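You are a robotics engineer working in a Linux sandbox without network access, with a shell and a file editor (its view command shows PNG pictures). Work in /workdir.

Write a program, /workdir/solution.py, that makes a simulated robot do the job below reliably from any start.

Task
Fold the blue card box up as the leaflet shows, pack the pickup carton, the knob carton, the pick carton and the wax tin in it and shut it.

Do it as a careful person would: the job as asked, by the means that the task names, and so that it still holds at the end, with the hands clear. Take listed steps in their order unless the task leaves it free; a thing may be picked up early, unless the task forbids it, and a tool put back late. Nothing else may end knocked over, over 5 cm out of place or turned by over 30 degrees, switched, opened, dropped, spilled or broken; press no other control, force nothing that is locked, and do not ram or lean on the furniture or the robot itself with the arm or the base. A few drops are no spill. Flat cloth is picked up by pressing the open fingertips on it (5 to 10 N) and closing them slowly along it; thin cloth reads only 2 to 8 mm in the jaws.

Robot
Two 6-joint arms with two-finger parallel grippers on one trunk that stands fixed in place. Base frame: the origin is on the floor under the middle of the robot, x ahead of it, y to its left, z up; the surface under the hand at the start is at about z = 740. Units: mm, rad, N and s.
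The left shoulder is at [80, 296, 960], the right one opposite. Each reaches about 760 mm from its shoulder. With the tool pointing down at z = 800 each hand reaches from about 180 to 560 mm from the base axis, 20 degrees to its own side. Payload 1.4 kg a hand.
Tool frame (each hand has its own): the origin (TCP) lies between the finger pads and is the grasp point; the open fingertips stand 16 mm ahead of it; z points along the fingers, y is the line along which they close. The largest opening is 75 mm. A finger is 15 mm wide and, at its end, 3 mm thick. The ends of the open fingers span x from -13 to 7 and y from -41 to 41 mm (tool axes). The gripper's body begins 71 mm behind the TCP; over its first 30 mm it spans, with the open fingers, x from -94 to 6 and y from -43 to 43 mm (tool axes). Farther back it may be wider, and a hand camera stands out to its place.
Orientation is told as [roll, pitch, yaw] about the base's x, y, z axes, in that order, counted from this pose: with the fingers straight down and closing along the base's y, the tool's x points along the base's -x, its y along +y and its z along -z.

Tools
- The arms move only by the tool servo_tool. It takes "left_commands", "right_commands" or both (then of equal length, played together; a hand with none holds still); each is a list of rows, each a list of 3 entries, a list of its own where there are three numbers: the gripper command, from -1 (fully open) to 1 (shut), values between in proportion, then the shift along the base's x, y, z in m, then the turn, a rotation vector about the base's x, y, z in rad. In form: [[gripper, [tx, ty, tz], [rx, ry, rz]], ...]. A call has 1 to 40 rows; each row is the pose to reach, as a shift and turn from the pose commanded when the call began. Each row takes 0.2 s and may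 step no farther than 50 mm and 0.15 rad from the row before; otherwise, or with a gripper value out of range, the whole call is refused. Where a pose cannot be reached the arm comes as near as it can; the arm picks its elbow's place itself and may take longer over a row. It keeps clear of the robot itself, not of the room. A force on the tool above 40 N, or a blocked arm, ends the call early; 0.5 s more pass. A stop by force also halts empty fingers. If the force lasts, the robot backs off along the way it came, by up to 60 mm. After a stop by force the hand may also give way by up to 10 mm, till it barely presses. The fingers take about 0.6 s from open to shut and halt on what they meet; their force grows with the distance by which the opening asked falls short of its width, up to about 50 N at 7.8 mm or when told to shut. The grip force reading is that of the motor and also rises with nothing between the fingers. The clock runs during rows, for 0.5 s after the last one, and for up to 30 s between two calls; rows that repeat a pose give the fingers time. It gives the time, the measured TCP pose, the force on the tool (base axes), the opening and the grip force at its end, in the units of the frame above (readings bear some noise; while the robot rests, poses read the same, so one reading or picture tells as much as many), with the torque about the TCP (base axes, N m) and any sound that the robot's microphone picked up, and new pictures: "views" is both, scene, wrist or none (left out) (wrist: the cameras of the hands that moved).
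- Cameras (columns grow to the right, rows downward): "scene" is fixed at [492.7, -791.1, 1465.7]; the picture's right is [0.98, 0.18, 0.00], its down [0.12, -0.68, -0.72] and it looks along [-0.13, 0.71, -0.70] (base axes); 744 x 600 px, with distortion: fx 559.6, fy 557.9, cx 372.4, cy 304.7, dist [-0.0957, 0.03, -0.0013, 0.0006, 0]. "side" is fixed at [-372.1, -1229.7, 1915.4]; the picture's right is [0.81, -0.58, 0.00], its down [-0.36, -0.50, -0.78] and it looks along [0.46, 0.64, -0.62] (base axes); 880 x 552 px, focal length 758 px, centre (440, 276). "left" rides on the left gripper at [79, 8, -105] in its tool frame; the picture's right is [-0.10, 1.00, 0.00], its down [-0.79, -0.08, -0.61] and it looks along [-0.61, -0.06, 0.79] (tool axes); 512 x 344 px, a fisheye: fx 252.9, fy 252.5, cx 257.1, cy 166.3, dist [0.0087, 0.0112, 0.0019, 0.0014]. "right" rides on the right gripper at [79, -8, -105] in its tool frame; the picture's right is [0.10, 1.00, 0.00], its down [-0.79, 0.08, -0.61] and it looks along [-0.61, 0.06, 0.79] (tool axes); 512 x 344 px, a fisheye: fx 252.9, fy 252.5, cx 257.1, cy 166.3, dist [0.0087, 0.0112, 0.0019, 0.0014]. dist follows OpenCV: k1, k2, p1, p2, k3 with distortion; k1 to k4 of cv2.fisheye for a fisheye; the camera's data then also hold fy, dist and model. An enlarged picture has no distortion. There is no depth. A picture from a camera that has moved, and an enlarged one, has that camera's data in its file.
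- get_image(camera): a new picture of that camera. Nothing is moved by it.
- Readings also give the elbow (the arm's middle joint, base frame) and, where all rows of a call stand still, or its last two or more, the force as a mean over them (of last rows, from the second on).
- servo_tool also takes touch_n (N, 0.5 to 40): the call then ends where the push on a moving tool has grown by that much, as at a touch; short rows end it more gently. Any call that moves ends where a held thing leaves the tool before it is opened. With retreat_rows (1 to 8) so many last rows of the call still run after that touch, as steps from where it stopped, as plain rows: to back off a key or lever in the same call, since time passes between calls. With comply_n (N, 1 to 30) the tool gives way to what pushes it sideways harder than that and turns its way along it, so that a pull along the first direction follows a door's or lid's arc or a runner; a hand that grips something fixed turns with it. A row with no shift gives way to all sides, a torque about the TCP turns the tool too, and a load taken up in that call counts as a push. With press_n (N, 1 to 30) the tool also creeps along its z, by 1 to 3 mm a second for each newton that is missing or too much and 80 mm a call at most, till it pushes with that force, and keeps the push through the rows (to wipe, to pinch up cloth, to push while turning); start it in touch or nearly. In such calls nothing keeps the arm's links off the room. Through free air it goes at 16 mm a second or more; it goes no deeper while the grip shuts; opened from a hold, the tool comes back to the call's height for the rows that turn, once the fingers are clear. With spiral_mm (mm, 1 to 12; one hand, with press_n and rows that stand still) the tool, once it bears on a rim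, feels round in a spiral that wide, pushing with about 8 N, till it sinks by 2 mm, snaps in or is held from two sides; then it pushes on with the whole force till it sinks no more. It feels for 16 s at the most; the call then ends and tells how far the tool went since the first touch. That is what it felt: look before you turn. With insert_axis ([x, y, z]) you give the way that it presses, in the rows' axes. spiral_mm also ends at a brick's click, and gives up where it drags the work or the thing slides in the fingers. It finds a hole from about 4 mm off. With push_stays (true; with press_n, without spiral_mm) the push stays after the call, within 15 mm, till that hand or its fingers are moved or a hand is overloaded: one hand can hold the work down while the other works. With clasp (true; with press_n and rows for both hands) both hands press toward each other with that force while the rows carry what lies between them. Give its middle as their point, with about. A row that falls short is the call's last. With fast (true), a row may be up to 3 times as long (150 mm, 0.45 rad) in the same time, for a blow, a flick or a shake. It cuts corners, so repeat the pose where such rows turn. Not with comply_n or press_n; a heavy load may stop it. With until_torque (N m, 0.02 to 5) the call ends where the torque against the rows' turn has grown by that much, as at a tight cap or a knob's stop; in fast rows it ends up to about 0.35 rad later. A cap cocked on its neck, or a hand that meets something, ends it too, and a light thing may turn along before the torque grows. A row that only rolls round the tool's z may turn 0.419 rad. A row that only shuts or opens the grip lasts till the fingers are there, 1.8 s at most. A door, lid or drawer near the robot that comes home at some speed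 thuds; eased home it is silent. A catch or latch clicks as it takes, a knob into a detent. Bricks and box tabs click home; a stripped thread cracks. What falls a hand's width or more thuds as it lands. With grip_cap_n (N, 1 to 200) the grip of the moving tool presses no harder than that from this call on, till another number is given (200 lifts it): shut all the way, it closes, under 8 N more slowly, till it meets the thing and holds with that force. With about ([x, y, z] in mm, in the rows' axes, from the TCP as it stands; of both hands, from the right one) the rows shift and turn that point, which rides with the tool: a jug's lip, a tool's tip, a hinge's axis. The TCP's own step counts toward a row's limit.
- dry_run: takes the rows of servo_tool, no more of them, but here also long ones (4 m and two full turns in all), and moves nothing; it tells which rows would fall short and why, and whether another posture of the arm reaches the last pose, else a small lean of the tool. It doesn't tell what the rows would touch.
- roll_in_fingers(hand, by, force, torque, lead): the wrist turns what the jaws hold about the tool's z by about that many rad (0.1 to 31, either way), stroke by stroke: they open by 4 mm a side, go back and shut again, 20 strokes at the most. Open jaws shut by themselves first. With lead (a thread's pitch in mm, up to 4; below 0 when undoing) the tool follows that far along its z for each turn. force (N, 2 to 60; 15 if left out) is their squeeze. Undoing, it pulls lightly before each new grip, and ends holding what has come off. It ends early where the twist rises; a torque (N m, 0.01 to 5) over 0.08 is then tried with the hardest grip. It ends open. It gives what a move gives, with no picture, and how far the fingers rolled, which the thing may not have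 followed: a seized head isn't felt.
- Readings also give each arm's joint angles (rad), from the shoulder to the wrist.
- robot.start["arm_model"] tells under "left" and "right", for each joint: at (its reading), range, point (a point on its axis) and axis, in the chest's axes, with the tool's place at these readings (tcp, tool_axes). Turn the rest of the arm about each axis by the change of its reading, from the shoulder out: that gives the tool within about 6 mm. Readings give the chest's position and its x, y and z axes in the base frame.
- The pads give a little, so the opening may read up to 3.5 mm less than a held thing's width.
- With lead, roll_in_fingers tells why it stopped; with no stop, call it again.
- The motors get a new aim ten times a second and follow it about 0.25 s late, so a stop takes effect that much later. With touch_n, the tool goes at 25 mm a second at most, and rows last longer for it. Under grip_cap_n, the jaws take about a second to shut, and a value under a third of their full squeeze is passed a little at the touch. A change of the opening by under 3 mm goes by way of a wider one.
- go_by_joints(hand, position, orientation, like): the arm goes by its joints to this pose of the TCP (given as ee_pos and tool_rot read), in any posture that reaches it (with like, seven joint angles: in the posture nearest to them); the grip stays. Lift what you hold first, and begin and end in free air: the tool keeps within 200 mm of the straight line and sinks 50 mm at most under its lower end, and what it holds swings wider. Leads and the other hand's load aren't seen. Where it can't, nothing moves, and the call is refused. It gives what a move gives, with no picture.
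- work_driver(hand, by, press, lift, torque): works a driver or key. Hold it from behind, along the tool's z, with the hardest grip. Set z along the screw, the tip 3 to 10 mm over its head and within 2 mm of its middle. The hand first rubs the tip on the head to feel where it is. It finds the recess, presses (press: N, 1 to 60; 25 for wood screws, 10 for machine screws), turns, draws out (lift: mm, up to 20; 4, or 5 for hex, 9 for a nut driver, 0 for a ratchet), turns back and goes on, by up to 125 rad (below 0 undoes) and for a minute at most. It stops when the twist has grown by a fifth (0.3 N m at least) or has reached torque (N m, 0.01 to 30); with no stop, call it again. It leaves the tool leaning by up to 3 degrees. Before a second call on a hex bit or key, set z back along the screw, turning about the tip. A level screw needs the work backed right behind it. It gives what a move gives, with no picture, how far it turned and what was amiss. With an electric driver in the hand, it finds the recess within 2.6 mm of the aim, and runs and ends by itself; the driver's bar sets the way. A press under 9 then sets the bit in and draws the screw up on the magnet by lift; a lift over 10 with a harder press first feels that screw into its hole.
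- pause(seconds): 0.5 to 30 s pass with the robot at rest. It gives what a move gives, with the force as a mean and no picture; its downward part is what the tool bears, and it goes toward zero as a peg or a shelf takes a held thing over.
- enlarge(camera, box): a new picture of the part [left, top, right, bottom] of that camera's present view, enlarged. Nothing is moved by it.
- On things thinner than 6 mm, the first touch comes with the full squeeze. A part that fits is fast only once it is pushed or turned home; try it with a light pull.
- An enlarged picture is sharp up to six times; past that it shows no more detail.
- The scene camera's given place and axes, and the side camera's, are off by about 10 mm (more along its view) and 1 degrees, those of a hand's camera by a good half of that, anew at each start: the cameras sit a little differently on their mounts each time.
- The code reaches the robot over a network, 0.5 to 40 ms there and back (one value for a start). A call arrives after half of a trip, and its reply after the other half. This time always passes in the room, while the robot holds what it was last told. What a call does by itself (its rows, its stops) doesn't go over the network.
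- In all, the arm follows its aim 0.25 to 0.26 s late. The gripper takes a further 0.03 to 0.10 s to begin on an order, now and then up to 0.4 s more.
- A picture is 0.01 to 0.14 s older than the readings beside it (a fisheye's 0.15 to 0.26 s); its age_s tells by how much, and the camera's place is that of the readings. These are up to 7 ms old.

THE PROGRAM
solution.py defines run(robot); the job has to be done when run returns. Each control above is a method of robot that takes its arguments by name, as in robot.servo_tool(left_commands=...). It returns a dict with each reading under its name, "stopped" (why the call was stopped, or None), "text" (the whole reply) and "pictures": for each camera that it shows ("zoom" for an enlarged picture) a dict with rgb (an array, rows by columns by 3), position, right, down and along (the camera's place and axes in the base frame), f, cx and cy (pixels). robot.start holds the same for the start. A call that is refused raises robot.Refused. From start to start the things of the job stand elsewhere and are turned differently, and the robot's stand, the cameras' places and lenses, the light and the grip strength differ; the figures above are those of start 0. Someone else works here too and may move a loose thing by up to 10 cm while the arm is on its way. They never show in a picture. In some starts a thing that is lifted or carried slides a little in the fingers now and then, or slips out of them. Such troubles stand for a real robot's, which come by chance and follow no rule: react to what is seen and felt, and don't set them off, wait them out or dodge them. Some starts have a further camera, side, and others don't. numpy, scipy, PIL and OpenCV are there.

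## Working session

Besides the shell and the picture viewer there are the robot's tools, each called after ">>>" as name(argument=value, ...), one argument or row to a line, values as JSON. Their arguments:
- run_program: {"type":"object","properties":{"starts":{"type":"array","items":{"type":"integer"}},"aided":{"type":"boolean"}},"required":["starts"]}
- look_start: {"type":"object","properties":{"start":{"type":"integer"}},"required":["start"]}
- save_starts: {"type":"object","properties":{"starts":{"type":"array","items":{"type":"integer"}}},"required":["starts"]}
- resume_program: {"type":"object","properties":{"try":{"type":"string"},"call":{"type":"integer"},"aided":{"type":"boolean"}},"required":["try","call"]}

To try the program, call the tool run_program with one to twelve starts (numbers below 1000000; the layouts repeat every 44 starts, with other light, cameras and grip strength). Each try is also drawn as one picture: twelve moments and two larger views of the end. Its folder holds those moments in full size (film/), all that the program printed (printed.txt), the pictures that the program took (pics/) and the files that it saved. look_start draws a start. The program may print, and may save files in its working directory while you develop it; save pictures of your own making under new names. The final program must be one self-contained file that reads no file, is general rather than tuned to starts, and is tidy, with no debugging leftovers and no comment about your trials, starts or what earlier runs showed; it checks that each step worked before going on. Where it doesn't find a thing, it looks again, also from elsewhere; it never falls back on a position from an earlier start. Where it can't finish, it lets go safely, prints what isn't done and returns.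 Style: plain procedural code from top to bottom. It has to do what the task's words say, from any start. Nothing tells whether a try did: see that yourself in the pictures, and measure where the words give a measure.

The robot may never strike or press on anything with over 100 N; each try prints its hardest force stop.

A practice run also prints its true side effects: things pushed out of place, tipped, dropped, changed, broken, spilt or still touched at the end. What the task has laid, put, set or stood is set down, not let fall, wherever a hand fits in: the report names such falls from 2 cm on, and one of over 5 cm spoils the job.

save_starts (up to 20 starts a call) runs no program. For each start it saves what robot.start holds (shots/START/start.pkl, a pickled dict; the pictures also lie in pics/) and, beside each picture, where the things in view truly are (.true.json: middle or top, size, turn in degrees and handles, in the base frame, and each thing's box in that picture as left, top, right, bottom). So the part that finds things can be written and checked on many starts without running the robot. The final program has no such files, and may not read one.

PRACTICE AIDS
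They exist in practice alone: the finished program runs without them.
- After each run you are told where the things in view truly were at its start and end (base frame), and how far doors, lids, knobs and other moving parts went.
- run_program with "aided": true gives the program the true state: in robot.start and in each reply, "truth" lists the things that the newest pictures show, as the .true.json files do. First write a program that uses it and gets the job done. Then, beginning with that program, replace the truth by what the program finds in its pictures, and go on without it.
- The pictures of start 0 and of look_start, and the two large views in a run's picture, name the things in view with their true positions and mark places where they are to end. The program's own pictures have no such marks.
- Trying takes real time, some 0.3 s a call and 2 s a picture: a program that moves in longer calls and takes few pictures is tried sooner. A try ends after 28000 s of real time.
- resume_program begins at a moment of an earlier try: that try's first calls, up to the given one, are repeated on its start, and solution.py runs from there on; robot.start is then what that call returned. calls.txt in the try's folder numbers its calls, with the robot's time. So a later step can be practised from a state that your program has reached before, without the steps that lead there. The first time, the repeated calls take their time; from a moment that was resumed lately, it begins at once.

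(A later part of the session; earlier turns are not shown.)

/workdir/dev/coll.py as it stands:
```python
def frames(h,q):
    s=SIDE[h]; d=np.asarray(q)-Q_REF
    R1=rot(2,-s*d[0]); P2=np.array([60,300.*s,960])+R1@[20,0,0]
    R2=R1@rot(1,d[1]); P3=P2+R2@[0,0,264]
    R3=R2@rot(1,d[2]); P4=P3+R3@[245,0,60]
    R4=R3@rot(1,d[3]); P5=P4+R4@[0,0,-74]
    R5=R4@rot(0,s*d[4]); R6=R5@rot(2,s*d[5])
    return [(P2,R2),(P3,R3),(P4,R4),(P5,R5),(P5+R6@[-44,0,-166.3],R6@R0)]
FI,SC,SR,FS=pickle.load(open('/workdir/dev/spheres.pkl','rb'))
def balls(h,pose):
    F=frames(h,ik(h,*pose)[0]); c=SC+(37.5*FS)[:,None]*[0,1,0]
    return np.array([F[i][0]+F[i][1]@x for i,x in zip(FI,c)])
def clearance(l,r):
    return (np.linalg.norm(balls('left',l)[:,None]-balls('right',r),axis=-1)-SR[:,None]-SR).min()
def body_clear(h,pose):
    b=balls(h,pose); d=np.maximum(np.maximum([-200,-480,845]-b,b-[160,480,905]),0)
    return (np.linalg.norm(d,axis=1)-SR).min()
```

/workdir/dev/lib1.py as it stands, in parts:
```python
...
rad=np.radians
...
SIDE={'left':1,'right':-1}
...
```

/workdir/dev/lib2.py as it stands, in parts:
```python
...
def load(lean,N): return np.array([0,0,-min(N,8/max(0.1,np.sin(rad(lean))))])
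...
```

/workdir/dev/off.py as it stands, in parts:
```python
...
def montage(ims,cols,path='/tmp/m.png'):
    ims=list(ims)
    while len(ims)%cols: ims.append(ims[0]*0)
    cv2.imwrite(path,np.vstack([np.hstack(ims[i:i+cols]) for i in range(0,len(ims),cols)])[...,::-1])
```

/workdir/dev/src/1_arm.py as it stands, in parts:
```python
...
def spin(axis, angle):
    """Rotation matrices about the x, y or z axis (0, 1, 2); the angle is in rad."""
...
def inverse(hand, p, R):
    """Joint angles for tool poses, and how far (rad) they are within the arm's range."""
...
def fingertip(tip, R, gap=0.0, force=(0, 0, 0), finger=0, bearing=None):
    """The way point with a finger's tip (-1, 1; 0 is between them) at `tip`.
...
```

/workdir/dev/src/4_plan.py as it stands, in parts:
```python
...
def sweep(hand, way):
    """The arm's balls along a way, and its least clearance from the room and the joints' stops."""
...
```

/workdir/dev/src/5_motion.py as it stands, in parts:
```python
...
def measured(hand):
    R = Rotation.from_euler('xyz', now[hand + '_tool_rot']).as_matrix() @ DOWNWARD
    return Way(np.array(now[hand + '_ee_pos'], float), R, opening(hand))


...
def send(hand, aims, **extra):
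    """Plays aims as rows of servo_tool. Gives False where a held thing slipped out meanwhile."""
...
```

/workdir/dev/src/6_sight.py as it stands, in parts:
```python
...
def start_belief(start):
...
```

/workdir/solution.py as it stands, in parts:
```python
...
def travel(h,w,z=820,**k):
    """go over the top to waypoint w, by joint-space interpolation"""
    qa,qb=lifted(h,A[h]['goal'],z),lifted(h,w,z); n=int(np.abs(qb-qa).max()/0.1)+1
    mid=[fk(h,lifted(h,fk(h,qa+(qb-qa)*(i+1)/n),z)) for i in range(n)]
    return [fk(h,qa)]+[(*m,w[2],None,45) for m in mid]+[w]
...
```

```bash
mkdir -p /workdir/dev/x; cd /workdir/dev; grep -n "AB=" -A3 lib1.py | head -8; cat > build.py <<'E'
"""build.py [dev suffix ...]: concatenates the sources (and dev suffixes) into solution.py"""
import sys,glob
src=''.join(open(f).read() for f in sorted(glob.glob('/workdir/dev/src/[0-9]_*.py'))).rstrip()+'\n'
for a in sys.argv[1:]: src+='\n'+open(f'/workdir/dev/x/{a}.py').read()
open('/workdir/solution.py','w').write(src)
E
cat > x/survey0.py <<'E'
import pickle
def run(robot):
    link['robot']=robot; now.update(robot.start)
    for h in SIDE: arms[h]=dict(goal=measured(h),aim=measured(h),lead=np.zeros(6),offset=np.zeros(6),hold=None)
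    start_belief(robot.start); box.update(x=2000)
    out=[dict(now)]
    for hand,x,y,z,yaw,lean in (('left',260,250,970,0,15),('right',260,-250,970,0,15),('right',330,-330,890,50,10),('right',360,-90,900,-60,10),('right',290,-330,990,0,0),('left',350,60,890,-55,10),('left',400,200,900,20,5)):
        w=Way(np.array([x,y,z],float),spin(2,rad(yaw))@spin(1,rad(lean))@DOWNWARD,75)
        travel(hand,w); now['pictures']={}
        send(hand,[arms[hand]['aim']],views='wrist'); print(hand,list(now['pictures']),now['time'],(measured(hand).p-w.p).round(1))
        out.append({**now,'hand':hand})
    pickle.dump(out,open('survey.pkl','wb'))
E
python3 build.py survey0; cat > /tmp/t2.py <<'E'
exec(open('/workdir/dev/off.py').read())
for hand,x,y,z,yaw,lean in (('left',260,250,970,0,15),('right',260,-250,970,0,15),('right',330,-330,890,50,10),('right',360,-90,900,-60,10),('right',290,-330,990,0,0),('left',350,60,890,-55,10),('left',400,200,900,20,5)):
    w=Way(np.array([x,y,z],float),spin(2,rad(yaw))@spin(1,rad(lean))@DOWNWARD,75); print(deg(inverse(hand,w.p,w.R)[1]),sweep(hand,[w])[1])
for d in (560,600,640,680,720,740,760):
    print(d,[l for l in range(0,75,5) if sweep('left',[fingertip(np.array([60+d,300,752.]),spin(1,-rad(l))@DOWNWARD,30)])[1]>0])
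E
python3 /tmp/t2.py; python3 mock.py 0 2>&1 | head -20
```

```text
174:AB={'right side':'S-','left side':'S+','right front ear':'FE-','left front ear':'FE+','right back ear':'BE-','left back ear':'BE+','front wall':'FW','wall top':'WT','inner wall':'IW','back wall':'BW','lid':'LID','right lid wing':'W-','left lid wing':'W+','lid flap':'FL'}
175-def angles():
176-    o=[]
177-    for t in S['r'].get('truth',[]):
3.847154800107214 7.388619200428856
3.847154800107214 7.388619200428856
26.59936138756969 98.39744555027876
27.04837709543124 100.19350838172495
10.273424002277926 33.0936960091117
7.911564054461152 23.64625621784461
18.358873483587463 65.43549393434985
560 [20, 25, 30, 35, 40, 45, 50, 55]
600 [25, 30, 35, 40, 45, 50, 55]
640 [35, 40, 45, 50, 55]
680 [45, 50, 55]
720 [55]
740 []
760 []
left ['scene', 'right', 'left', 'side'] 1.8 [-3.7  1.  -2.4]
right ['scene', 'right', 'left', 'side'] 4.0 [-3.9 -1.   1.7]
right ['scene', 'right', 'left', 'side'] 6.8 [-1.7 -2.7 -4.5]
right ['scene', 'right', 'left', 'side'] 11.8 [ 2.2  4.1 -1.5]
right ['scene', 'right', 'left', 'side'] 15.8 [-4.5 -2.   0.9]
left ['scene', 'right', 'left', 'side'] 19.400000000000002 [ 2.  -2.8 -3.1]
left ['scene', 'right', 'left', 'side'] 23.200000000000003 [0.5 0.5 1.9]
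mock ok 14 calls 23 s
tight (call: arms, body) {}
```

>>> run_program(
  starts=[1,3,5,7,10,12,13,18],
  aided=true,
)

```text
start 1: the program ran to its end; ended at 24 s after 14 calls; force stops 0; side effects: none; picture: runs/085_start1/film.png
truly, at the start (base frame, mm): blue card box middle [471.0, -127.0, 741.0], turned 140.0 degrees; pickup carton middle [573.0, 218.0, 753.0], turned 128.0 degrees; blue card box inside top [470.0, -129.0, 743.0], turned 140.0 degrees; knob carton middle [370.0, 174.0, 752.0], turned 167.0 degrees; pick carton middle [620.0, 91.0, 749.0], turned 128.0 degrees; wax tin middle [375.0, 103.0, 749.0], turned -167.0 degrees; blue card box right back ear middle [304.0, -127.0, 741.0], turned to 0.0 degrees (shut 90.0, open 0.0); new roller middle [388.0, 310.0, 758.0], turned -70.0 degrees; blue card box right side middle [373.0, -45.0, 741.0], turned to -0.0 degrees (shut 90.0, open 0.0); blue card box right lid wing middle [243.0, -216.0, 741.0], turned to 0.0 degrees (shut 90.0, open 0.0); blue card box back wall middle [401.0, -210.0, 741.0], turned to 0.0 degrees (shut 90.0, open 0.0); crank middle [403.0, 435.0, 805.0], turned -90.0 degrees; blue card box lid middle [335.0, -289.0, 741.0], turned to -0.0 degrees (shut 90.0, open 0.0); blue card box right front ear middle [442.0, 37.0, 741.0], turned to -0.0 degrees (shut 90.0, open 0.0); small black nut middle [426.0, 437.0, 779.0], turned -90.0 degrees; red thumb nut middle [403.0, 470.0, 813.0], turned -90.0 degrees
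truly, at the end (base frame, mm): blue card box middle [471.0, -127.0, 741.0], turned 140.0 degrees; pickup carton middle [573.0, 218.0, 753.0], turned 128.0 degrees; blue card box inside top [470.0, -129.0, 743.0], turned 140.0 degrees; knob carton middle [370.0, 174.0, 752.0], turned 167.0 degrees; pick carton middle [620.0, 91.0, 749.0], turned 128.0 degrees; wax tin middle [375.0, 103.0, 749.0], turned -167.0 degrees; new roller middle [388.0, 310.0, 758.0], turned -70.0 degrees; blue card box right front ear middle [442.0, 37.0, 741.0], turned to -0.0 degrees (shut 90.0, open 0.0); crank middle [403.0, 435.0, 805.0], turned -90.0 degrees; blue card box lid flap middle [271.0, -364.0, 741.0], turned to -0.0 degrees (shut 90.0, open 0.0); blue card box lid middle [335.0, -289.0, 741.0], turned to -0.0 degrees (shut 90.0, open 0.0); small black nut middle [426.0, 437.0, 779.0], turned -90.0 degrees; brass guide roller middle [426.0, 437.0, 767.0], turned -90.0 degrees; blue card box right lid wing middle [243.0, -216.0, 741.0], turned to 0.0 degrees (shut 90.0, open 0.0); red thumb nut middle [403.0, 470.0, 813.0], turned -90.0 degrees; blue card box left lid wing middle [422.0, -367.0, 741.0], turned to 0.0 degrees (shut 90.0, open 0.0)
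truly, parts that move: blue card box right back ear turns from 90 (shut) to 0 (open) degrees: 0 at the start, 0 to 0 on the way, 0 at the end; blue card box right side turns from 90 (shut) to 0 (open) degrees: -0 at the start, -0 to -0 on the way, -0 at the end; blue card box right lid wing turns from 90 (shut) to 0 (open) degrees: 0 at the start, 0 to 0 on the way, 0 at the end; blue card box back wall turns from 90 (shut) to 0 (open) degrees: 0 at the start, 0 to 0 on the way, 0 at the end; blue card box lid turns from 90 (shut) to 0 (open) degrees: -0 at the start, -0 to -0 on the way, -0 at the end; blue card box right front ear turns from 90 (shut) to 0 (open) degrees: -0 at the start, -0 to -0 on the way, -0 at the end; blue card box lid flap turns from 90 (shut) to 0 (open) degrees: -0 at the start, -0 to -0 on the way, -0 at the end; blue card box left lid wing turns from 90 (shut) to 0 (open) degrees: 0 at the start, 0 to 0 on the way, 0 at the end
left ['left'] 2.1 [0.2 1.9 0.8]
right ['right'] 4.2 [0.7 0.1 0.5]
right ['right'] 7.1 [-1.5 -0.7 -1.9]
right ['right'] 12.2 [ 2.   0.6 -1.3]
right ['right'] 16.2 [-0.8  0.7 -0.9]
left ['left'] 19.9 [ 1.4 -0.7 -1.4]
left ['left'] 23.8 [-0.6  0.6 -1.1]

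start 3: the program ran to its end; ended at 25 s after 14 calls; force stops 0; side effects: none; picture: runs/085_start3/film.png
truly, at the start (base frame, mm): blue card box middle [419.0, -141.0, 741.0], turned -172.0 degrees; pickup carton middle [705.0, 116.0, 753.0], turned 42.0 degrees; blue card box inside top [419.0, -143.0, 743.0], turned -172.0 degrees; knob carton middle [550.0, 100.0, 752.0], turned -147.0 degrees; pick carton middle [442.0, 144.0, 749.0], turned -76.0 degrees; wax tin middle [535.0, 191.0, 749.0], turned 53.0 degrees; red thumb nut middle [453.0, 470.0, 813.0], turned -90.0 degrees; white spacer middle [453.0, 470.0, 802.0], turned -93.0 degrees; blue card box right side middle [292.0, -160.0, 741.0], turned to -0.0 degrees (shut 90.0, open 0.0); crank middle [453.0, 435.0, 805.0], turned -90.0 degrees; blue card box right front ear middle [277.0, -53.0, 741.0], turned to -0.0 degrees (shut 90.0, open 0.0); rusty roller middle [453.0, 470.0, 778.0], turned -90.0 degrees; blue card box right back ear middle [308.0, -266.0, 741.0], turned to 0.0 degrees (shut 90.0, open 0.0); small black nut middle [476.0, 503.0, 779.0], turned -90.0 degrees; blue card box front wall middle [403.0, -34.0, 741.0], turned to -0.0 degrees (shut 90.0, open 0.0); brass guide roller middle [476.0, 503.0, 767.0], turned -90.0 degrees
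truly, at the end (base frame, mm): blue card box middle [419.0, -141.0, 741.0], turned -172.0 degrees; pickup carton middle [705.0, 116.0, 753.0], turned 42.0 degrees; blue card box inside top [419.0, -143.0, 743.0], turned -172.0 degrees; knob carton middle [550.0, 100.0, 752.0], turned -147.0 degrees; pick carton middle [442.0, 144.0, 749.0], turned -76.0 degrees; wax tin middle [535.0, 191.0, 749.0], turned 53.0 degrees; new roller middle [438.0, 310.0, 758.0], turned -70.0 degrees; blue card box inner wall middle [395.0, 24.0, 741.0], turned to 0.0 degrees (shut 90.0, open 0.0); crank middle [453.0, 435.0, 805.0], turned -90.0 degrees; blue card box right lid wing middle [333.0, -370.0, 741.0], turned to 0.0 degrees (shut 90.0, open 0.0); blue card box right back ear middle [308.0, -266.0, 741.0], turned to 0.0 degrees (shut 90.0, open 0.0); blue card box wall top middle [399.0, -5.0, 741.0], turned to 0.0 degrees (shut 90.0, open 0.0); small black nut middle [476.0, 437.0, 779.0], turned -90.0 degrees; brass guide roller middle [476.0, 437.0, 767.0], turned -90.0 degrees; blue card box front wall middle [403.0, -34.0, 741.0], turned to -0.0 degrees (shut 90.0, open 0.0); red thumb nut middle [453.0, 470.0, 813.0], turned -90.0 degrees
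truly, parts that move: blue card box right side turns from 90 (shut) to 0 (open) degrees: -0 at the start, -0 to -0 on the way, -0 at the end; blue card box right front ear turns from 90 (shut) to 0 (open) degrees: -0 at the start, -0 to -0 on the way, -0 at the end; blue card box right back ear turns from 90 (shut) to 0 (open) degrees: 0 at the start, 0 to 0 on the way, 0 at the end; blue card box front wall turns from 90 (shut) to 0 (open) degrees: -0 at the start, -0 to -0 on the way, -0 at the end; blue card box back wall turns from 90 (shut) to 0 (open) degrees: -0 at the start, -0 to -0 on the way, -0 at the end; blue card box wall top turns from 90 (shut) to 0 (open) degrees: 0 at the start, 0 to 0 on the way, 0 at the end; blue card box inner wall turns from 90 (shut) to 0 (open) degrees: 0 at the start, 0 to 0 on the way, 0 at the end; blue card box right lid wing turns from 90 (shut) to 0 (open) degrees: 0 at the start, 0 to 0 on the way, 0 at the end
left ['left'] 2.8 [ 0.   0.5 -2.4]
right ['right'] 4.9 [ 0.4 -0.5 -0.6]
right ['right'] 7.8 [-1.  -0.2  0. ]
right ['right'] 12.9 [ 3.   1.3 -0.7]
right ['right'] 17.0 [-0.6 -0.1 -0.8]
left ['left'] 20.7 [-1.9 -0.7 -1.3]
left ['left'] 24.6 [ 1.1  0.5 -2.2]

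start 5: the program ran to its end; ended at 24 s after 14 calls; force stops 0; side effects: none; picture: runs/085_start5/film.png
truly, at the start (base frame, mm): blue card box middle [376.0, -138.0, 741.0], turned -155.0 degrees; pickup carton middle [516.0, 97.0, 753.0], turned 101.0 degrees; blue card box inside top [377.0, -140.0, 743.0], turned -155.0 degrees; knob carton middle [239.0, 124.0, 752.0], turned -170.0 degrees; pick carton middle [431.0, 266.0, 749.0], turned 63.0 degrees; wax tin middle [332.0, 144.0, 749.0], turned 94.0 degrees; blue card box front wall middle [329.0, -40.0, 741.0], turned to -0.0 degrees (shut 90.0, open 0.0); blue card box wall top middle [317.0, -13.0, 741.0], turned to 0.0 degrees (shut 90.0, open 0.0); new roller middle [338.0, 310.0, 758.0], turned -70.0 degrees; blue card box inner wall middle [304.0, 13.0, 741.0], turned to 0.0 degrees (shut 90.0, open 0.0); blue card box right front ear middle [214.0, -96.0, 741.0], turned to -0.0 degrees (shut 90.0, open 0.0); blue card box right side middle [260.0, -193.0, 741.0], turned to 0.0 degrees (shut 90.0, open 0.0); blue card box left front ear middle [446.0, 14.0, 741.0], turned to -0.0 degrees (shut 90.0, open 0.0); blue card box left side middle [492.0, -84.0, 741.0], turned to -0.0 degrees (shut 90.0, open 0.0); crank middle [353.0, 435.0, 805.0], turned -90.0 degrees; blue card box back wall middle [422.0, -236.0, 741.0], turned to 0.0 degrees (shut 90.0, open 0.0)
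truly, at the end (base frame, mm): blue card box middle [376.0, -138.0, 741.0], turned -155.0 degrees; pickup carton middle [516.0, 97.0, 753.0], turned 101.0 degrees; blue card box inside top [377.0, -140.0, 743.0], turned -155.0 degrees; knob carton middle [239.0, 124.0, 752.0], turned -170.0 degrees; pick carton middle [431.0, 266.0, 749.0], turned 63.0 degrees; wax tin middle [332.0, 144.0, 749.0], turned 94.0 degrees; new roller middle [338.0, 310.0, 758.0], turned -70.0 degrees; blue card box left front ear middle [446.0, 14.0, 741.0], turned to -0.0 degrees (shut 90.0, open 0.0); blue card box right back ear middle [306.0, -290.0, 741.0], turned to 0.0 degrees (shut 90.0, open 0.0); crank middle [353.0, 435.0, 805.0], turned -90.0 degrees; blue card box inner wall middle [304.0, 13.0, 741.0], turned to 0.0 degrees (shut 90.0, open 0.0); blue card box right lid wing middle [361.0, -383.0, 741.0], turned to 0.0 degrees (shut 90.0, open 0.0); small black nut middle [376.0, 437.0, 779.0], turned -90.0 degrees; blue card box wall top middle [317.0, -13.0, 741.0], turned to 0.0 degrees (shut 90.0, open 0.0); brass guide roller middle [376.0, 437.0, 767.0], turned -90.0 degrees; blue card box right side middle [260.0, -193.0, 741.0], turned to 0.0 degrees (shut 90.0, open 0.0)
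truly, parts that move: blue card box front wall turns from 90 (shut) to 0 (open) degrees: -0 at the start, -0 to -0 on the way, -0 at the end; blue card box wall top turns from 90 (shut) to 0 (open) degrees: 0 at the start, 0 to 0 on the way, 0 at the end; blue card box inner wall turns from 90 (shut) to 0 (open) degrees: 0 at the start, 0 to 0 on the way, 0 at the end; blue card box right front ear turns from 90 (shut) to 0 (open) degrees: -0 at the start, -0 to -0 on the way, -0 at the end; blue card box right side turns from 90 (shut) to 0 (open) degrees: 0 at the start, 0 to 0 on the way, 0 at the end; blue card box left front ear turns from 90 (shut) to 0 (open) degrees: -0 at the start, -0 to -0 on the way, -0 at the end; blue card box left side turns from 90 (shut) to 0 (open) degrees: -0 at the start, -0 to -0 on the way, -0 at the end; blue card box back wall turns from 90 (shut) to 0 (open) degrees: 0 at the start, 0 to 0 on the way, 0 at the end
left ['left'] 2.1 [ 0.6  1.  -0.6]
right ['right'] 4.6 [ 0.7 -1.3  0. ]
right ['right'] 7.5 [-0.7  0.2 -0.8]
right ['right'] 12.6 [-0.3 -0.3 -0.9]
right ['right'] 16.7 [-0.4  1.1 -0.8]
left ['left'] 20.4 [-1.2 -0.2  0.1]
left ['left'] 24.3 [ 0.1  1.  -1.4]

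start 7: the program ran to its end; ended at 24 s after 14 calls; force stops 0; side effects: none; picture: runs/085_start7/film.png
truly, at the start (base frame, mm): blue card box middle [296.0, -186.0, 741.0], turned -174.0 degrees; pickup carton middle [512.0, 128.0, 753.0], turned -179.0 degrees; blue card box inside top [296.0, -188.0, 743.0], turned -174.0 degrees; knob carton middle [495.0, -55.0, 752.0], turned 11.0 degrees; pick carton middle [494.0, 51.0, 749.0], turned 45.0 degrees; wax tin middle [333.0, 83.0, 749.0], turned 168.0 degrees; new roller middle [288.0, 210.0, 758.0], turned -70.0 degrees; blue card box inner wall middle [278.0, -20.0, 741.0], turned to 0.0 degrees (shut 90.0, open 0.0); blue card box back wall middle [307.0, -294.0, 741.0], turned to 0.0 degrees (shut 90.0, open 0.0); blue card box left side middle [423.0, -173.0, 741.0], turned to -0.0 degrees (shut 90.0, open 0.0); blue card box wall top middle [281.0, -49.0, 741.0], turned to 0.0 degrees (shut 90.0, open 0.0); blue card box left back ear middle [434.0, -280.0, 741.0], turned to 0.0 degrees (shut 90.0, open 0.0); crank middle [303.0, 335.0, 805.0], turned -90.0 degrees; blue card box front wall middle [284.0, -78.0, 741.0], turned to -0.0 degrees (shut 90.0, open 0.0); blue card box left front ear middle [412.0, -66.0, 741.0], turned to -0.0 degrees (shut 90.0, open 0.0); small black nut middle [326.0, 337.0, 779.0], turned -90.0 degrees
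truly, at the end (base frame, mm): blue card box middle [296.0, -186.0, 741.0], turned -174.0 degrees; pickup carton middle [512.0, 128.0, 753.0], turned -179.0 degrees; blue card box inside top [296.0, -188.0, 743.0], turned -174.0 degrees; knob carton middle [495.0, -55.0, 752.0], turned 11.0 degrees; pick carton middle [494.0, 51.0, 749.0], turned 45.0 degrees; wax tin middle [333.0, 83.0, 749.0], turned 168.0 degrees; new roller middle [288.0, 210.0, 758.0], turned -70.0 degrees; crank middle [303.0, 335.0, 805.0], turned -90.0 degrees; small black nut middle [326.0, 337.0, 779.0], turned -90.0 degrees; brass guide roller middle [326.0, 337.0, 767.0], turned -90.0 degrees; red thumb nut middle [303.0, 370.0, 813.0], turned -90.0 degrees; white spacer middle [303.0, 370.0, 802.0], turned -93.0 degrees; rusty roller middle [303.0, 370.0, 778.0], turned -90.0 degrees; small black nut middle [326.0, 403.0, 779.0], turned -90.0 degrees; blue card box back wall middle [307.0, -294.0, 741.0], turned to 0.0 degrees (shut 90.0, open 0.0); brass guide roller middle [326.0, 403.0, 767.0], turned -90.0 degrees
truly, parts that move: blue card box inner wall turns from 90 (shut) to 0 (open) degrees: 0 at the start, 0 to 0 on the way, 0 at the end; blue card box back wall turns from 90 (shut) to 0 (open) degrees: 0 at the start, 0 to 0 on the way, 0 at the end; blue card box left side turns from 90 (shut) to 0 (open) degrees: -0 at the start, -0 to -0 on the way, -0 at the end; blue card box wall top turns from 90 (shut) to 0 (open) degrees: 0 at the start, 0 to 0 on the way, 0 at the end; blue card box left back ear turns from 90 (shut) to 0 (open) degrees: 0 at the start, 0 to 0 on the way, 0 at the end; blue card box front wall turns from 90 (shut) to 0 (open) degrees: -0 at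 the start, -0 to -0 on the way, -0 at the end; blue card box left front ear turns from 90 (shut) to 0 (open) degrees: -0 at the start, -0 to -0 on the way, -0 at the end; blue card box right back ear turns from 90 (shut) to 0 (open) degrees: 0 at the start, 0 to 0 on the way, 0 at the end
left ['left'] 2.5 [-0.4  1.7  0. ]
right ['right'] 4.4 [0.5 0.1 0.5]
right ['right'] 7.3 [ 0.5  0.  -0.3]
right ['right'] 12.4 [ 0.8  0.7 -1.4]
right ['right'] 16.4 [-0.2  0.5 -0.5]
left ['left'] 20.1 [ 0.4 -1.5  0. ]
left ['left'] 24.0 [ 0.9  1.2 -1.8]

start 10: the program ran to its end; ended at 25 s after 14 calls; force stops 0; side effects: none; picture: runs/085_start10/film.png
truly, at the start (base frame, mm): blue card box middle [370.0, -212.0, 741.0], turned -151.0 degrees; pickup carton middle [521.0, 118.0, 753.0], turned 2.0 degrees; blue card box inside top [371.0, -214.0, 743.0], turned -151.0 degrees; knob carton middle [480.0, 55.0, 752.0], turned -174.0 degrees; pick carton middle [267.0, 52.0, 749.0], turned -149.0 degrees; wax tin middle [196.0, 181.0, 749.0], turned 152.0 degrees; red thumb nut middle [303.0, 420.0, 813.0], turned -90.0 degrees; small black nut middle [326.0, 453.0, 779.0], turned -90.0 degrees; brass guide roller middle [326.0, 453.0, 767.0], turned -90.0 degrees; rusty roller middle [303.0, 420.0, 778.0], turned -90.0 degrees; crank middle [303.0, 385.0, 805.0], turned -90.0 degrees; small black nut middle [326.0, 387.0, 779.0], turned -90.0 degrees; brass guide roller middle [326.0, 387.0, 767.0], turned -90.0 degrees; blue card box front wall middle [318.0, -117.0, 741.0], turned to -0.0 degrees (shut 90.0, open 0.0); blue card box wall top middle [304.0, -91.0, 741.0], turned to 0.0 degrees (shut 90.0, open 0.0); blue card box inner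 wall middle [290.0, -65.0, 741.0], turned to 0.0 degrees (shut 90.0, open 0.0)
truly, at the end (base frame, mm): blue card box middle [370.0, -212.0, 741.0], turned -151.0 degrees; pickup carton middle [521.0, 118.0, 753.0], turned 2.0 degrees; blue card box inside top [371.0, -214.0, 743.0], turned -151.0 degrees; knob carton middle [480.0, 55.0, 752.0], turned -174.0 degrees; pick carton middle [267.0, 52.0, 749.0], turned -149.0 degrees; wax tin middle [196.0, 181.0, 749.0], turned 152.0 degrees; new roller middle [288.0, 260.0, 758.0], turned -70.0 degrees; crank middle [303.0, 385.0, 805.0], turned -90.0 degrees; small black nut middle [326.0, 387.0, 779.0], turned -90.0 degrees; brass guide roller middle [326.0, 387.0, 767.0], turned -90.0 degrees; blue card box right back ear middle [310.0, -368.0, 741.0], turned to 0.0 degrees (shut 90.0, open 0.0); red thumb nut middle [303.0, 420.0, 813.0], turned -90.0 degrees; blue card box right side middle [258.0, -274.0, 741.0], turned to -0.0 degrees (shut 90.0, open 0.0); white spacer middle [303.0, 420.0, 802.0], turned -93.0 degrees; rusty roller middle [303.0, 420.0, 778.0], turned -90.0 degrees; blue card box back wall middle [422.0, -307.0, 741.0], turned to -0.0 degrees (shut 90.0, open 0.0)
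truly, parts that move: blue card box front wall turns from 90 (shut) to 0 (open) degrees: -0 at the start, -0 to -0 on the way, -0 at the end; blue card box wall top turns from 90 (shut) to 0 (open) degrees: 0 at the start, 0 to 0 on the way, 0 at the end; blue card box inner wall turns from 90 (shut) to 0 (open) degrees: 0 at the start, 0 to 0 on the way, 0 at the end; blue card box left front ear turns from 90 (shut) to 0 (open) degrees: -0 at the start, -0 to -0 on the way, -0 at the end; blue card box left side turns from 90 (shut) to 0 (open) degrees: -0 at the start, -0 to -0 on the way, -0 at the end; blue card box right side turns from 90 (shut) to 0 (open) degrees: -0 at the start, -0 to -0 on the way, -0 at the end; blue card box right front ear turns from 90 (shut) to 0 (open) degrees: -0 at the start, -0 to -0 on the way, -0 at the end; blue card box right back ear turns from 90 (shut) to 0 (open) degrees: 0 at the start, 0 to 0 on the way, 0 at the end
left ['left'] 3.1 [ 0.2 -0.7  0.7]
right ['right'] 5.3 [-1.  -0.5 -0.2]
right ['right'] 8.2 [-0.8 -0.3 -0.5]
right ['right'] 13.2 [ 0.7  0.6 -0.9]
right ['right'] 17.3 [-0.9 -0.4 -0.3]
left ['left'] 21.0 [-0.7 -1.5  1. ]
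left ['left'] 24.9 [-0.3  0.5 -1.5]

start 12: the program ran to its end; ended at 24 s after 14 calls; force stops 0; side effects: none; picture: runs/085_start12/film.png
truly, at the start (base frame, mm): blue card box middle [479.0, -218.0, 741.0], turned 146.0 degrees; pickup carton middle [616.0, 215.0, 753.0], turned -28.0 degrees; blue card box inside top [478.0, -220.0, 743.0], turned 146.0 degrees; knob carton middle [375.0, 111.0, 752.0], turned -160.0 degrees; pick carton middle [504.0, 228.0, 749.0], turned -96.0 degrees; wax tin middle [279.0, 5.0, 749.0], turned 94.0 degrees; blue card box right side middle [373.0, -147.0, 741.0], turned to -0.0 degrees (shut 90.0, open 0.0); new roller middle [388.0, 310.0, 758.0], turned -70.0 degrees; blue card box right back ear middle [313.0, -236.0, 741.0], turned to 0.0 degrees (shut 90.0, open 0.0); blue card box right front ear middle [433.0, -58.0, 741.0], turned to -0.0 degrees (shut 90.0, open 0.0); crank middle [403.0, 435.0, 805.0], turned -90.0 degrees; blue card box back wall middle [419.0, -308.0, 741.0], turned to -0.0 degrees (shut 90.0, open 0.0); blue card box right lid wing middle [262.0, -331.0, 741.0], turned to 0.0 degrees (shut 90.0, open 0.0); blue card box front wall middle [540.0, -128.0, 741.0], turned to -0.0 degrees (shut 90.0, open 0.0); small black nut middle [426.0, 437.0, 779.0], turned -90.0 degrees; blue card box wall top middle [556.0, -104.0, 741.0], turned to 0.0 degrees (shut 90.0, open 0.0)
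truly, at the end (base frame, mm): blue card box middle [479.0, -218.0, 741.0], turned 146.0 degrees; pickup carton middle [616.0, 215.0, 753.0], turned -28.0 degrees; blue card box inside top [478.0, -220.0, 743.0], turned 146.0 degrees; knob carton middle [375.0, 111.0, 752.0], turned -160.0 degrees; pick carton middle [504.0, 228.0, 749.0], turned -96.0 degrees; wax tin middle [279.0, 5.0, 749.0], turned 94.0 degrees; new roller middle [388.0, 310.0, 758.0], turned -70.0 degrees; crank middle [403.0, 435.0, 805.0], turned -90.0 degrees; blue card box right lid wing middle [262.0, -331.0, 741.0], turned to 0.0 degrees (shut 90.0, open 0.0); small black nut middle [426.0, 437.0, 779.0], turned -90.0 degrees; blue card box lid middle [362.0, -394.0, 741.0], turned to -0.0 degrees (shut 90.0, open 0.0); blue card box right back ear middle [313.0, -236.0, 741.0], turned to 0.0 degrees (shut 90.0, open 0.0); brass guide roller middle [426.0, 437.0, 767.0], turned -90.0 degrees; red thumb nut middle [403.0, 470.0, 813.0], turned -90.0 degrees; blue card box back wall middle [419.0, -308.0, 741.0], turned to -0.0 degrees (shut 90.0, open 0.0); white spacer middle [403.0, 470.0, 802.0], turned -93.0 degrees
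truly, parts that move: blue card box right side turns from 90 (shut) to 0 (open) degrees: -0 at the start, -0 to -0 on the way, -0 at the end; blue card box right back ear turns from 90 (shut) to 0 (open) degrees: 0 at the start, 0 to 0 on the way, 0 at the end; blue card box right front ear turns from 90 (shut) to 0 (open) degrees: -0 at the start, -0 to -0 on the way, -0 at the end; blue card box back wall turns from 90 (shut) to 0 (open) degrees: -0 at the start, -0 to -0 on the way, -0 at the end; blue card box right lid wing turns from 90 (shut) to 0 (open) degrees: 0 at the start, 0 to 0 on the way, 0 at the end; blue card box front wall turns from 90 (shut) to 0 (open) degrees: -0 at the start, -0 to -0 on the way, -0 at the end; blue card box wall top turns from 90 (shut) to 0 (open) degrees: 0 at the start, 0 to 0 on the way, 0 at the end; blue card box lid turns from 90 (shut) to 0 (open) degrees: -0 at the start, -0 to -0 on the way, -0 at the end
left ['left'] 2.1 [-0.9  0.2 -0.5]
right ['right'] 4.3 [ 0.2 -0.5 -0.5]
right ['right'] 7.2 [-0.7 -0.5 -0.6]
right ['right'] 12.2 [ 1.1  1.3 -1.2]
right ['right'] 16.2 [-0.7 -1.2  0. ]
left ['left'] 19.9 [ 0.4 -1.2  1.1]
left ['left'] 23.7 [-0.9  0.4 -2.1]

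start 13: the program ran to its end; ended at 24 s after 14 calls; force stops 0; side effects: none; picture: runs/085_start13/film.png
truly, at the start (base frame, mm): blue card box middle [428.0, -245.0, 741.0], turned 170.0 degrees; pickup carton middle [312.0, -31.0, 753.0], turned -103.0 degrees; blue card box inside top [428.0, -246.0, 743.0], turned 170.0 degrees; knob carton middle [518.0, 70.0, 752.0], turned 125.0 degrees; pick carton middle [287.0, 148.0, 749.0], turned -172.0 degrees; wax tin middle [384.0, 72.0, 749.0], turned 169.0 degrees; red thumb nut middle [403.0, 370.0, 813.0], turned -90.0 degrees; white spacer middle [403.0, 370.0, 802.0], turned -93.0 degrees; blue card box right front ear middle [321.0, -116.0, 741.0], turned to -0.0 degrees (shut 90.0, open 0.0); blue card box right side middle [302.0, -222.0, 741.0], turned to -0.0 degrees (shut 90.0, open 0.0); crank middle [403.0, 335.0, 805.0], turned -90.0 degrees; small black nut middle [426.0, 403.0, 779.0], turned -90.0 degrees; rusty roller middle [403.0, 370.0, 778.0], turned -90.0 degrees; brass guide roller middle [426.0, 403.0, 767.0], turned -90.0 degrees; small black nut middle [426.0, 337.0, 779.0], turned -90.0 degrees; blue card box front wall middle [447.0, -138.0, 741.0], turned to -0.0 degrees (shut 90.0, open 0.0)
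truly, at the end (base frame, mm): blue card box middle [428.0, -245.0, 741.0], turned 170.0 degrees; pickup carton middle [312.0, -31.0, 753.0], turned -103.0 degrees; blue card box inside top [428.0, -246.0, 743.0], turned 170.0 degrees; knob carton middle [518.0, 70.0, 752.0], turned 125.0 degrees; pick carton middle [287.0, 148.0, 749.0], turned -172.0 degrees; wax tin middle [384.0, 72.0, 749.0], turned 169.0 degrees; new roller middle [388.0, 210.0, 758.0], turned -70.0 degrees; crank middle [403.0, 335.0, 805.0], turned -90.0 degrees; small black nut middle [426.0, 337.0, 779.0], turned -90.0 degrees; red thumb nut middle [403.0, 370.0, 813.0], turned -90.0 degrees; brass guide roller middle [426.0, 337.0, 767.0], turned -90.0 degrees; white spacer middle [403.0, 370.0, 802.0], turned -93.0 degrees; rusty roller middle [403.0, 370.0, 778.0], turned -90.0 degrees; small black nut middle [426.0, 403.0, 779.0], turned -90.0 degrees; brass guide roller middle [426.0, 403.0, 767.0], turned -90.0 degrees; blue card box right back ear middle [283.0, -328.0, 741.0], turned to 0.0 degrees (shut 90.0, open 0.0)
truly, parts that move: blue card box right front ear turns from 90 (shut) to 0 (open) degrees: -0 at the start, -0 to -0 on the way, -0 at the end; blue card box right side turns from 90 (shut) to 0 (open) degrees: -0 at the start, -0 to -0 on the way, -0 at the end; blue card box front wall turns from 90 (shut) to 0 (open) degrees: -0 at the start, -0 to -0 on the way, -0 at the end; blue card box right back ear turns from 90 (shut) to 0 (open) degrees: 0 at the start, 0 to 0 on the way, 0 at the end; blue card box back wall turns from 90 (shut) to 0 (open) degrees: -0 at the start, -0 to -0 on the way, -0 at the end; blue card box right lid wing turns from 90 (shut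) to 0 (open) degrees: 0 at the start, 0 to 0 on the way, 0 at the end; blue card box lid turns from 90 (shut) to 0 (open) degrees: -0 at the start, -0 to -0 on the way, -0 at the end; blue card box left back ear turns from 90 (shut) to 0 (open) degrees: 0 at the start, 0 to 0 on the way, 0 at the end
left ['left'] 2.5 [-1.1 -0.8 -0.6]
right ['right'] 4.3 [-0.5  0.6  0.6]
right ['right'] 7.2 [ 0.3 -0.8  0.1]
right ['right'] 12.2 [ 0.5  1.3 -0.2]
right ['right'] 16.2 [ 0.6  0.7 -0.4]
left ['left'] 19.9 [-0.3 -0.4 -0.9]
left ['left'] 23.9 [-0.3  1.4 -2.8]

start 18: the program ran to its end; ended at 24 s after 14 calls; force stops 0; side effects: none; picture: runs/085_start18/film.png
truly, at the start (base frame, mm): blue card box middle [385.0, -188.0, 741.0], turned 160.0 degrees; pickup carton middle [690.0, 140.0, 753.0], turned 120.0 degrees; blue card box inside top [385.0, -189.0, 743.0], turned 160.0 degrees; knob carton middle [508.0, 188.0, 752.0], turned -8.0 degrees; pick carton middle [275.0, 32.0, 749.0], turned -143.0 degrees; wax tin middle [384.0, 171.0, 749.0], turned -45.0 degrees; new roller middle [388.0, 260.0, 758.0], turned -70.0 degrees; blue card box right side middle [265.0, -144.0, 741.0], turned to -0.0 degrees (shut 90.0, open 0.0); crank middle [403.0, 385.0, 805.0], turned -90.0 degrees; blue card box right front ear middle [301.0, -43.0, 741.0], turned to -0.0 degrees (shut 90.0, open 0.0); blue card box front wall middle [422.0, -86.0, 741.0], turned to -0.0 degrees (shut 90.0, open 0.0); blue card box wall top middle [432.0, -58.0, 741.0], turned to 0.0 degrees (shut 90.0, open 0.0); red thumb nut middle [403.0, 420.0, 813.0], turned -90.0 degrees; small black nut middle [426.0, 387.0, 779.0], turned -90.0 degrees; white spacer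 middle [403.0, 420.0, 802.0], turned -93.0 degrees; blue card box right back ear middle [228.0, -245.0, 741.0], turned to 0.0 degrees (shut 90.0, open 0.0)
truly, at the end (base frame, mm): blue card box middle [385.0, -188.0, 741.0], turned 160.0 degrees; pickup carton middle [690.0, 140.0, 753.0], turned 120.0 degrees; blue card box inside top [385.0, -189.0, 743.0], turned 160.0 degrees; knob carton middle [508.0, 188.0, 752.0], turned -8.0 degrees; pick carton middle [275.0, 32.0, 749.0], turned -143.0 degrees; wax tin middle [384.0, 171.0, 749.0], turned -45.0 degrees; new roller middle [388.0, 260.0, 758.0], turned -70.0 degrees; crank middle [403.0, 385.0, 805.0], turned -90.0 degrees; small black nut middle [426.0, 387.0, 779.0], turned -90.0 degrees; brass guide roller middle [426.0, 387.0, 767.0], turned -90.0 degrees; red thumb nut middle [403.0, 420.0, 813.0], turned -90.0 degrees; white spacer middle [403.0, 420.0, 802.0], turned -93.0 degrees; rusty roller middle [403.0, 420.0, 778.0], turned -90.0 degrees; blue card box lid middle [313.0, -386.0, 741.0], turned to -0.0 degrees (shut 90.0, open 0.0); blue card box back wall middle [348.0, -290.0, 741.0], turned to -0.0 degrees (shut 90.0, open 0.0); blue card box right lid wing middle [202.0, -350.0, 741.0], turned to 0.0 degrees (shut 90.0, open 0.0)
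truly, parts that move: blue card box right side turns from 90 (shut) to 0 (open) degrees: -0 at the start, -0 to -0 on the way, -0 at the end; blue card box right front ear turns from 90 (shut) to 0 (open) degrees: -0 at the start, -0 to -0 on the way, -0 at the end; blue card box front wall turns from 90 (shut) to 0 (open) degrees: -0 at the start, -0 to -0 on the way, -0 at the end; blue card box wall top turns from 90 (shut) to 0 (open) degrees: 0 at the start, 0 to 0 on the way, 0 at the end; blue card box right back ear turns from 90 (shut) to 0 (open) degrees: 0 at the start, 0 to 0 on the way, 0 at the end; blue card box inner wall turns from 90 (shut) to 0 (open) degrees: 0 at the start, 0 to 0 on the way, 0 at the end; blue card box back wall turns from 90 (shut) to 0 (open) degrees: -0 at the start, -0 to -0 on the way, -0 at the end; blue card box right lid wing turns from 90 (shut) to 0 (open) degrees: 0 at the start, 0 to 0 on the way, 0 at the end
left ['left'] 2.3 [-1.5  0.5  0.4]
right ['right'] 4.3 [ 0.3 -0.6  0.7]
right ['right'] 7.2 [ 0.4 -0.5 -2. ]
right ['right'] 12.2 [ 0.9  0.7 -0.8]
right ['right'] 16.2 [ 0.2  0.3 -0.4]
left ['left'] 19.9 [ 0.1 -0.8 -0.1]
left ['left'] 23.7 [ 0.8  0.7 -1.6]
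```

```bash
cd /workdir/runs; ls -lt --time-style=full-iso | head -12
```

```text
total 364
drwxr-xr-x 4 agent agent 4096 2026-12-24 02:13:49.524115534 +0000 085_start7
drwxr-xr-x 4 agent agent 4096 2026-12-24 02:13:48.588115500 +0000 085_start12
drwxr-xr-x 4 agent agent 4096 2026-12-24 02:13:47.088115445 +0000 085_start13
drwxr-xr-x 4 agent agent 4096 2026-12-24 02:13:44.652115356 +0000 085_start18
drwxr-xr-x 4 agent agent 4096 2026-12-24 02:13:07.348113993 +0000 085_start5
drwxr-xr-x 4 agent agent 4096 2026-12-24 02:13:07.264113989 +0000 085_start1
drwxr-xr-x 4 agent agent 4096 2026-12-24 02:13:05.524113926 +0000 085_start10
drwxr-xr-x 4 agent agent 4096 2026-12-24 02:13:05.456113923 +0000 085_start3
drwxr-xr-x 4 agent agent 4096 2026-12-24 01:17:03.275991038 +0000 084_start0
drwxr-xr-x 4 agent agent 4096 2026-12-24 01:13:19.439982857 +0000 083_start0
drwxr-xr-x 4 agent agent 4096 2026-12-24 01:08:25.123972100 +0000 082_start0
```

```bash
cd /workdir; export OMP_NUM_THREADS=1 OPENBLAS_NUM_THREADS=1; cat > /tmp/t3.py <<'E'
exec(open('/workdir/dev/off.py').read())
ims=[]
for s in (3,13):
    L=pickle.load(open(f'/workdir/runs/085_start{s}/survey.pkl','rb'))
    ims+=[L[i]['pictures'][L[i]['hand']]['rgb'] for i in (1,2,3,4,6,7)]
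montage(ims,3)
E
python3 /tmp/t3.py
```

```text
(no output)
```

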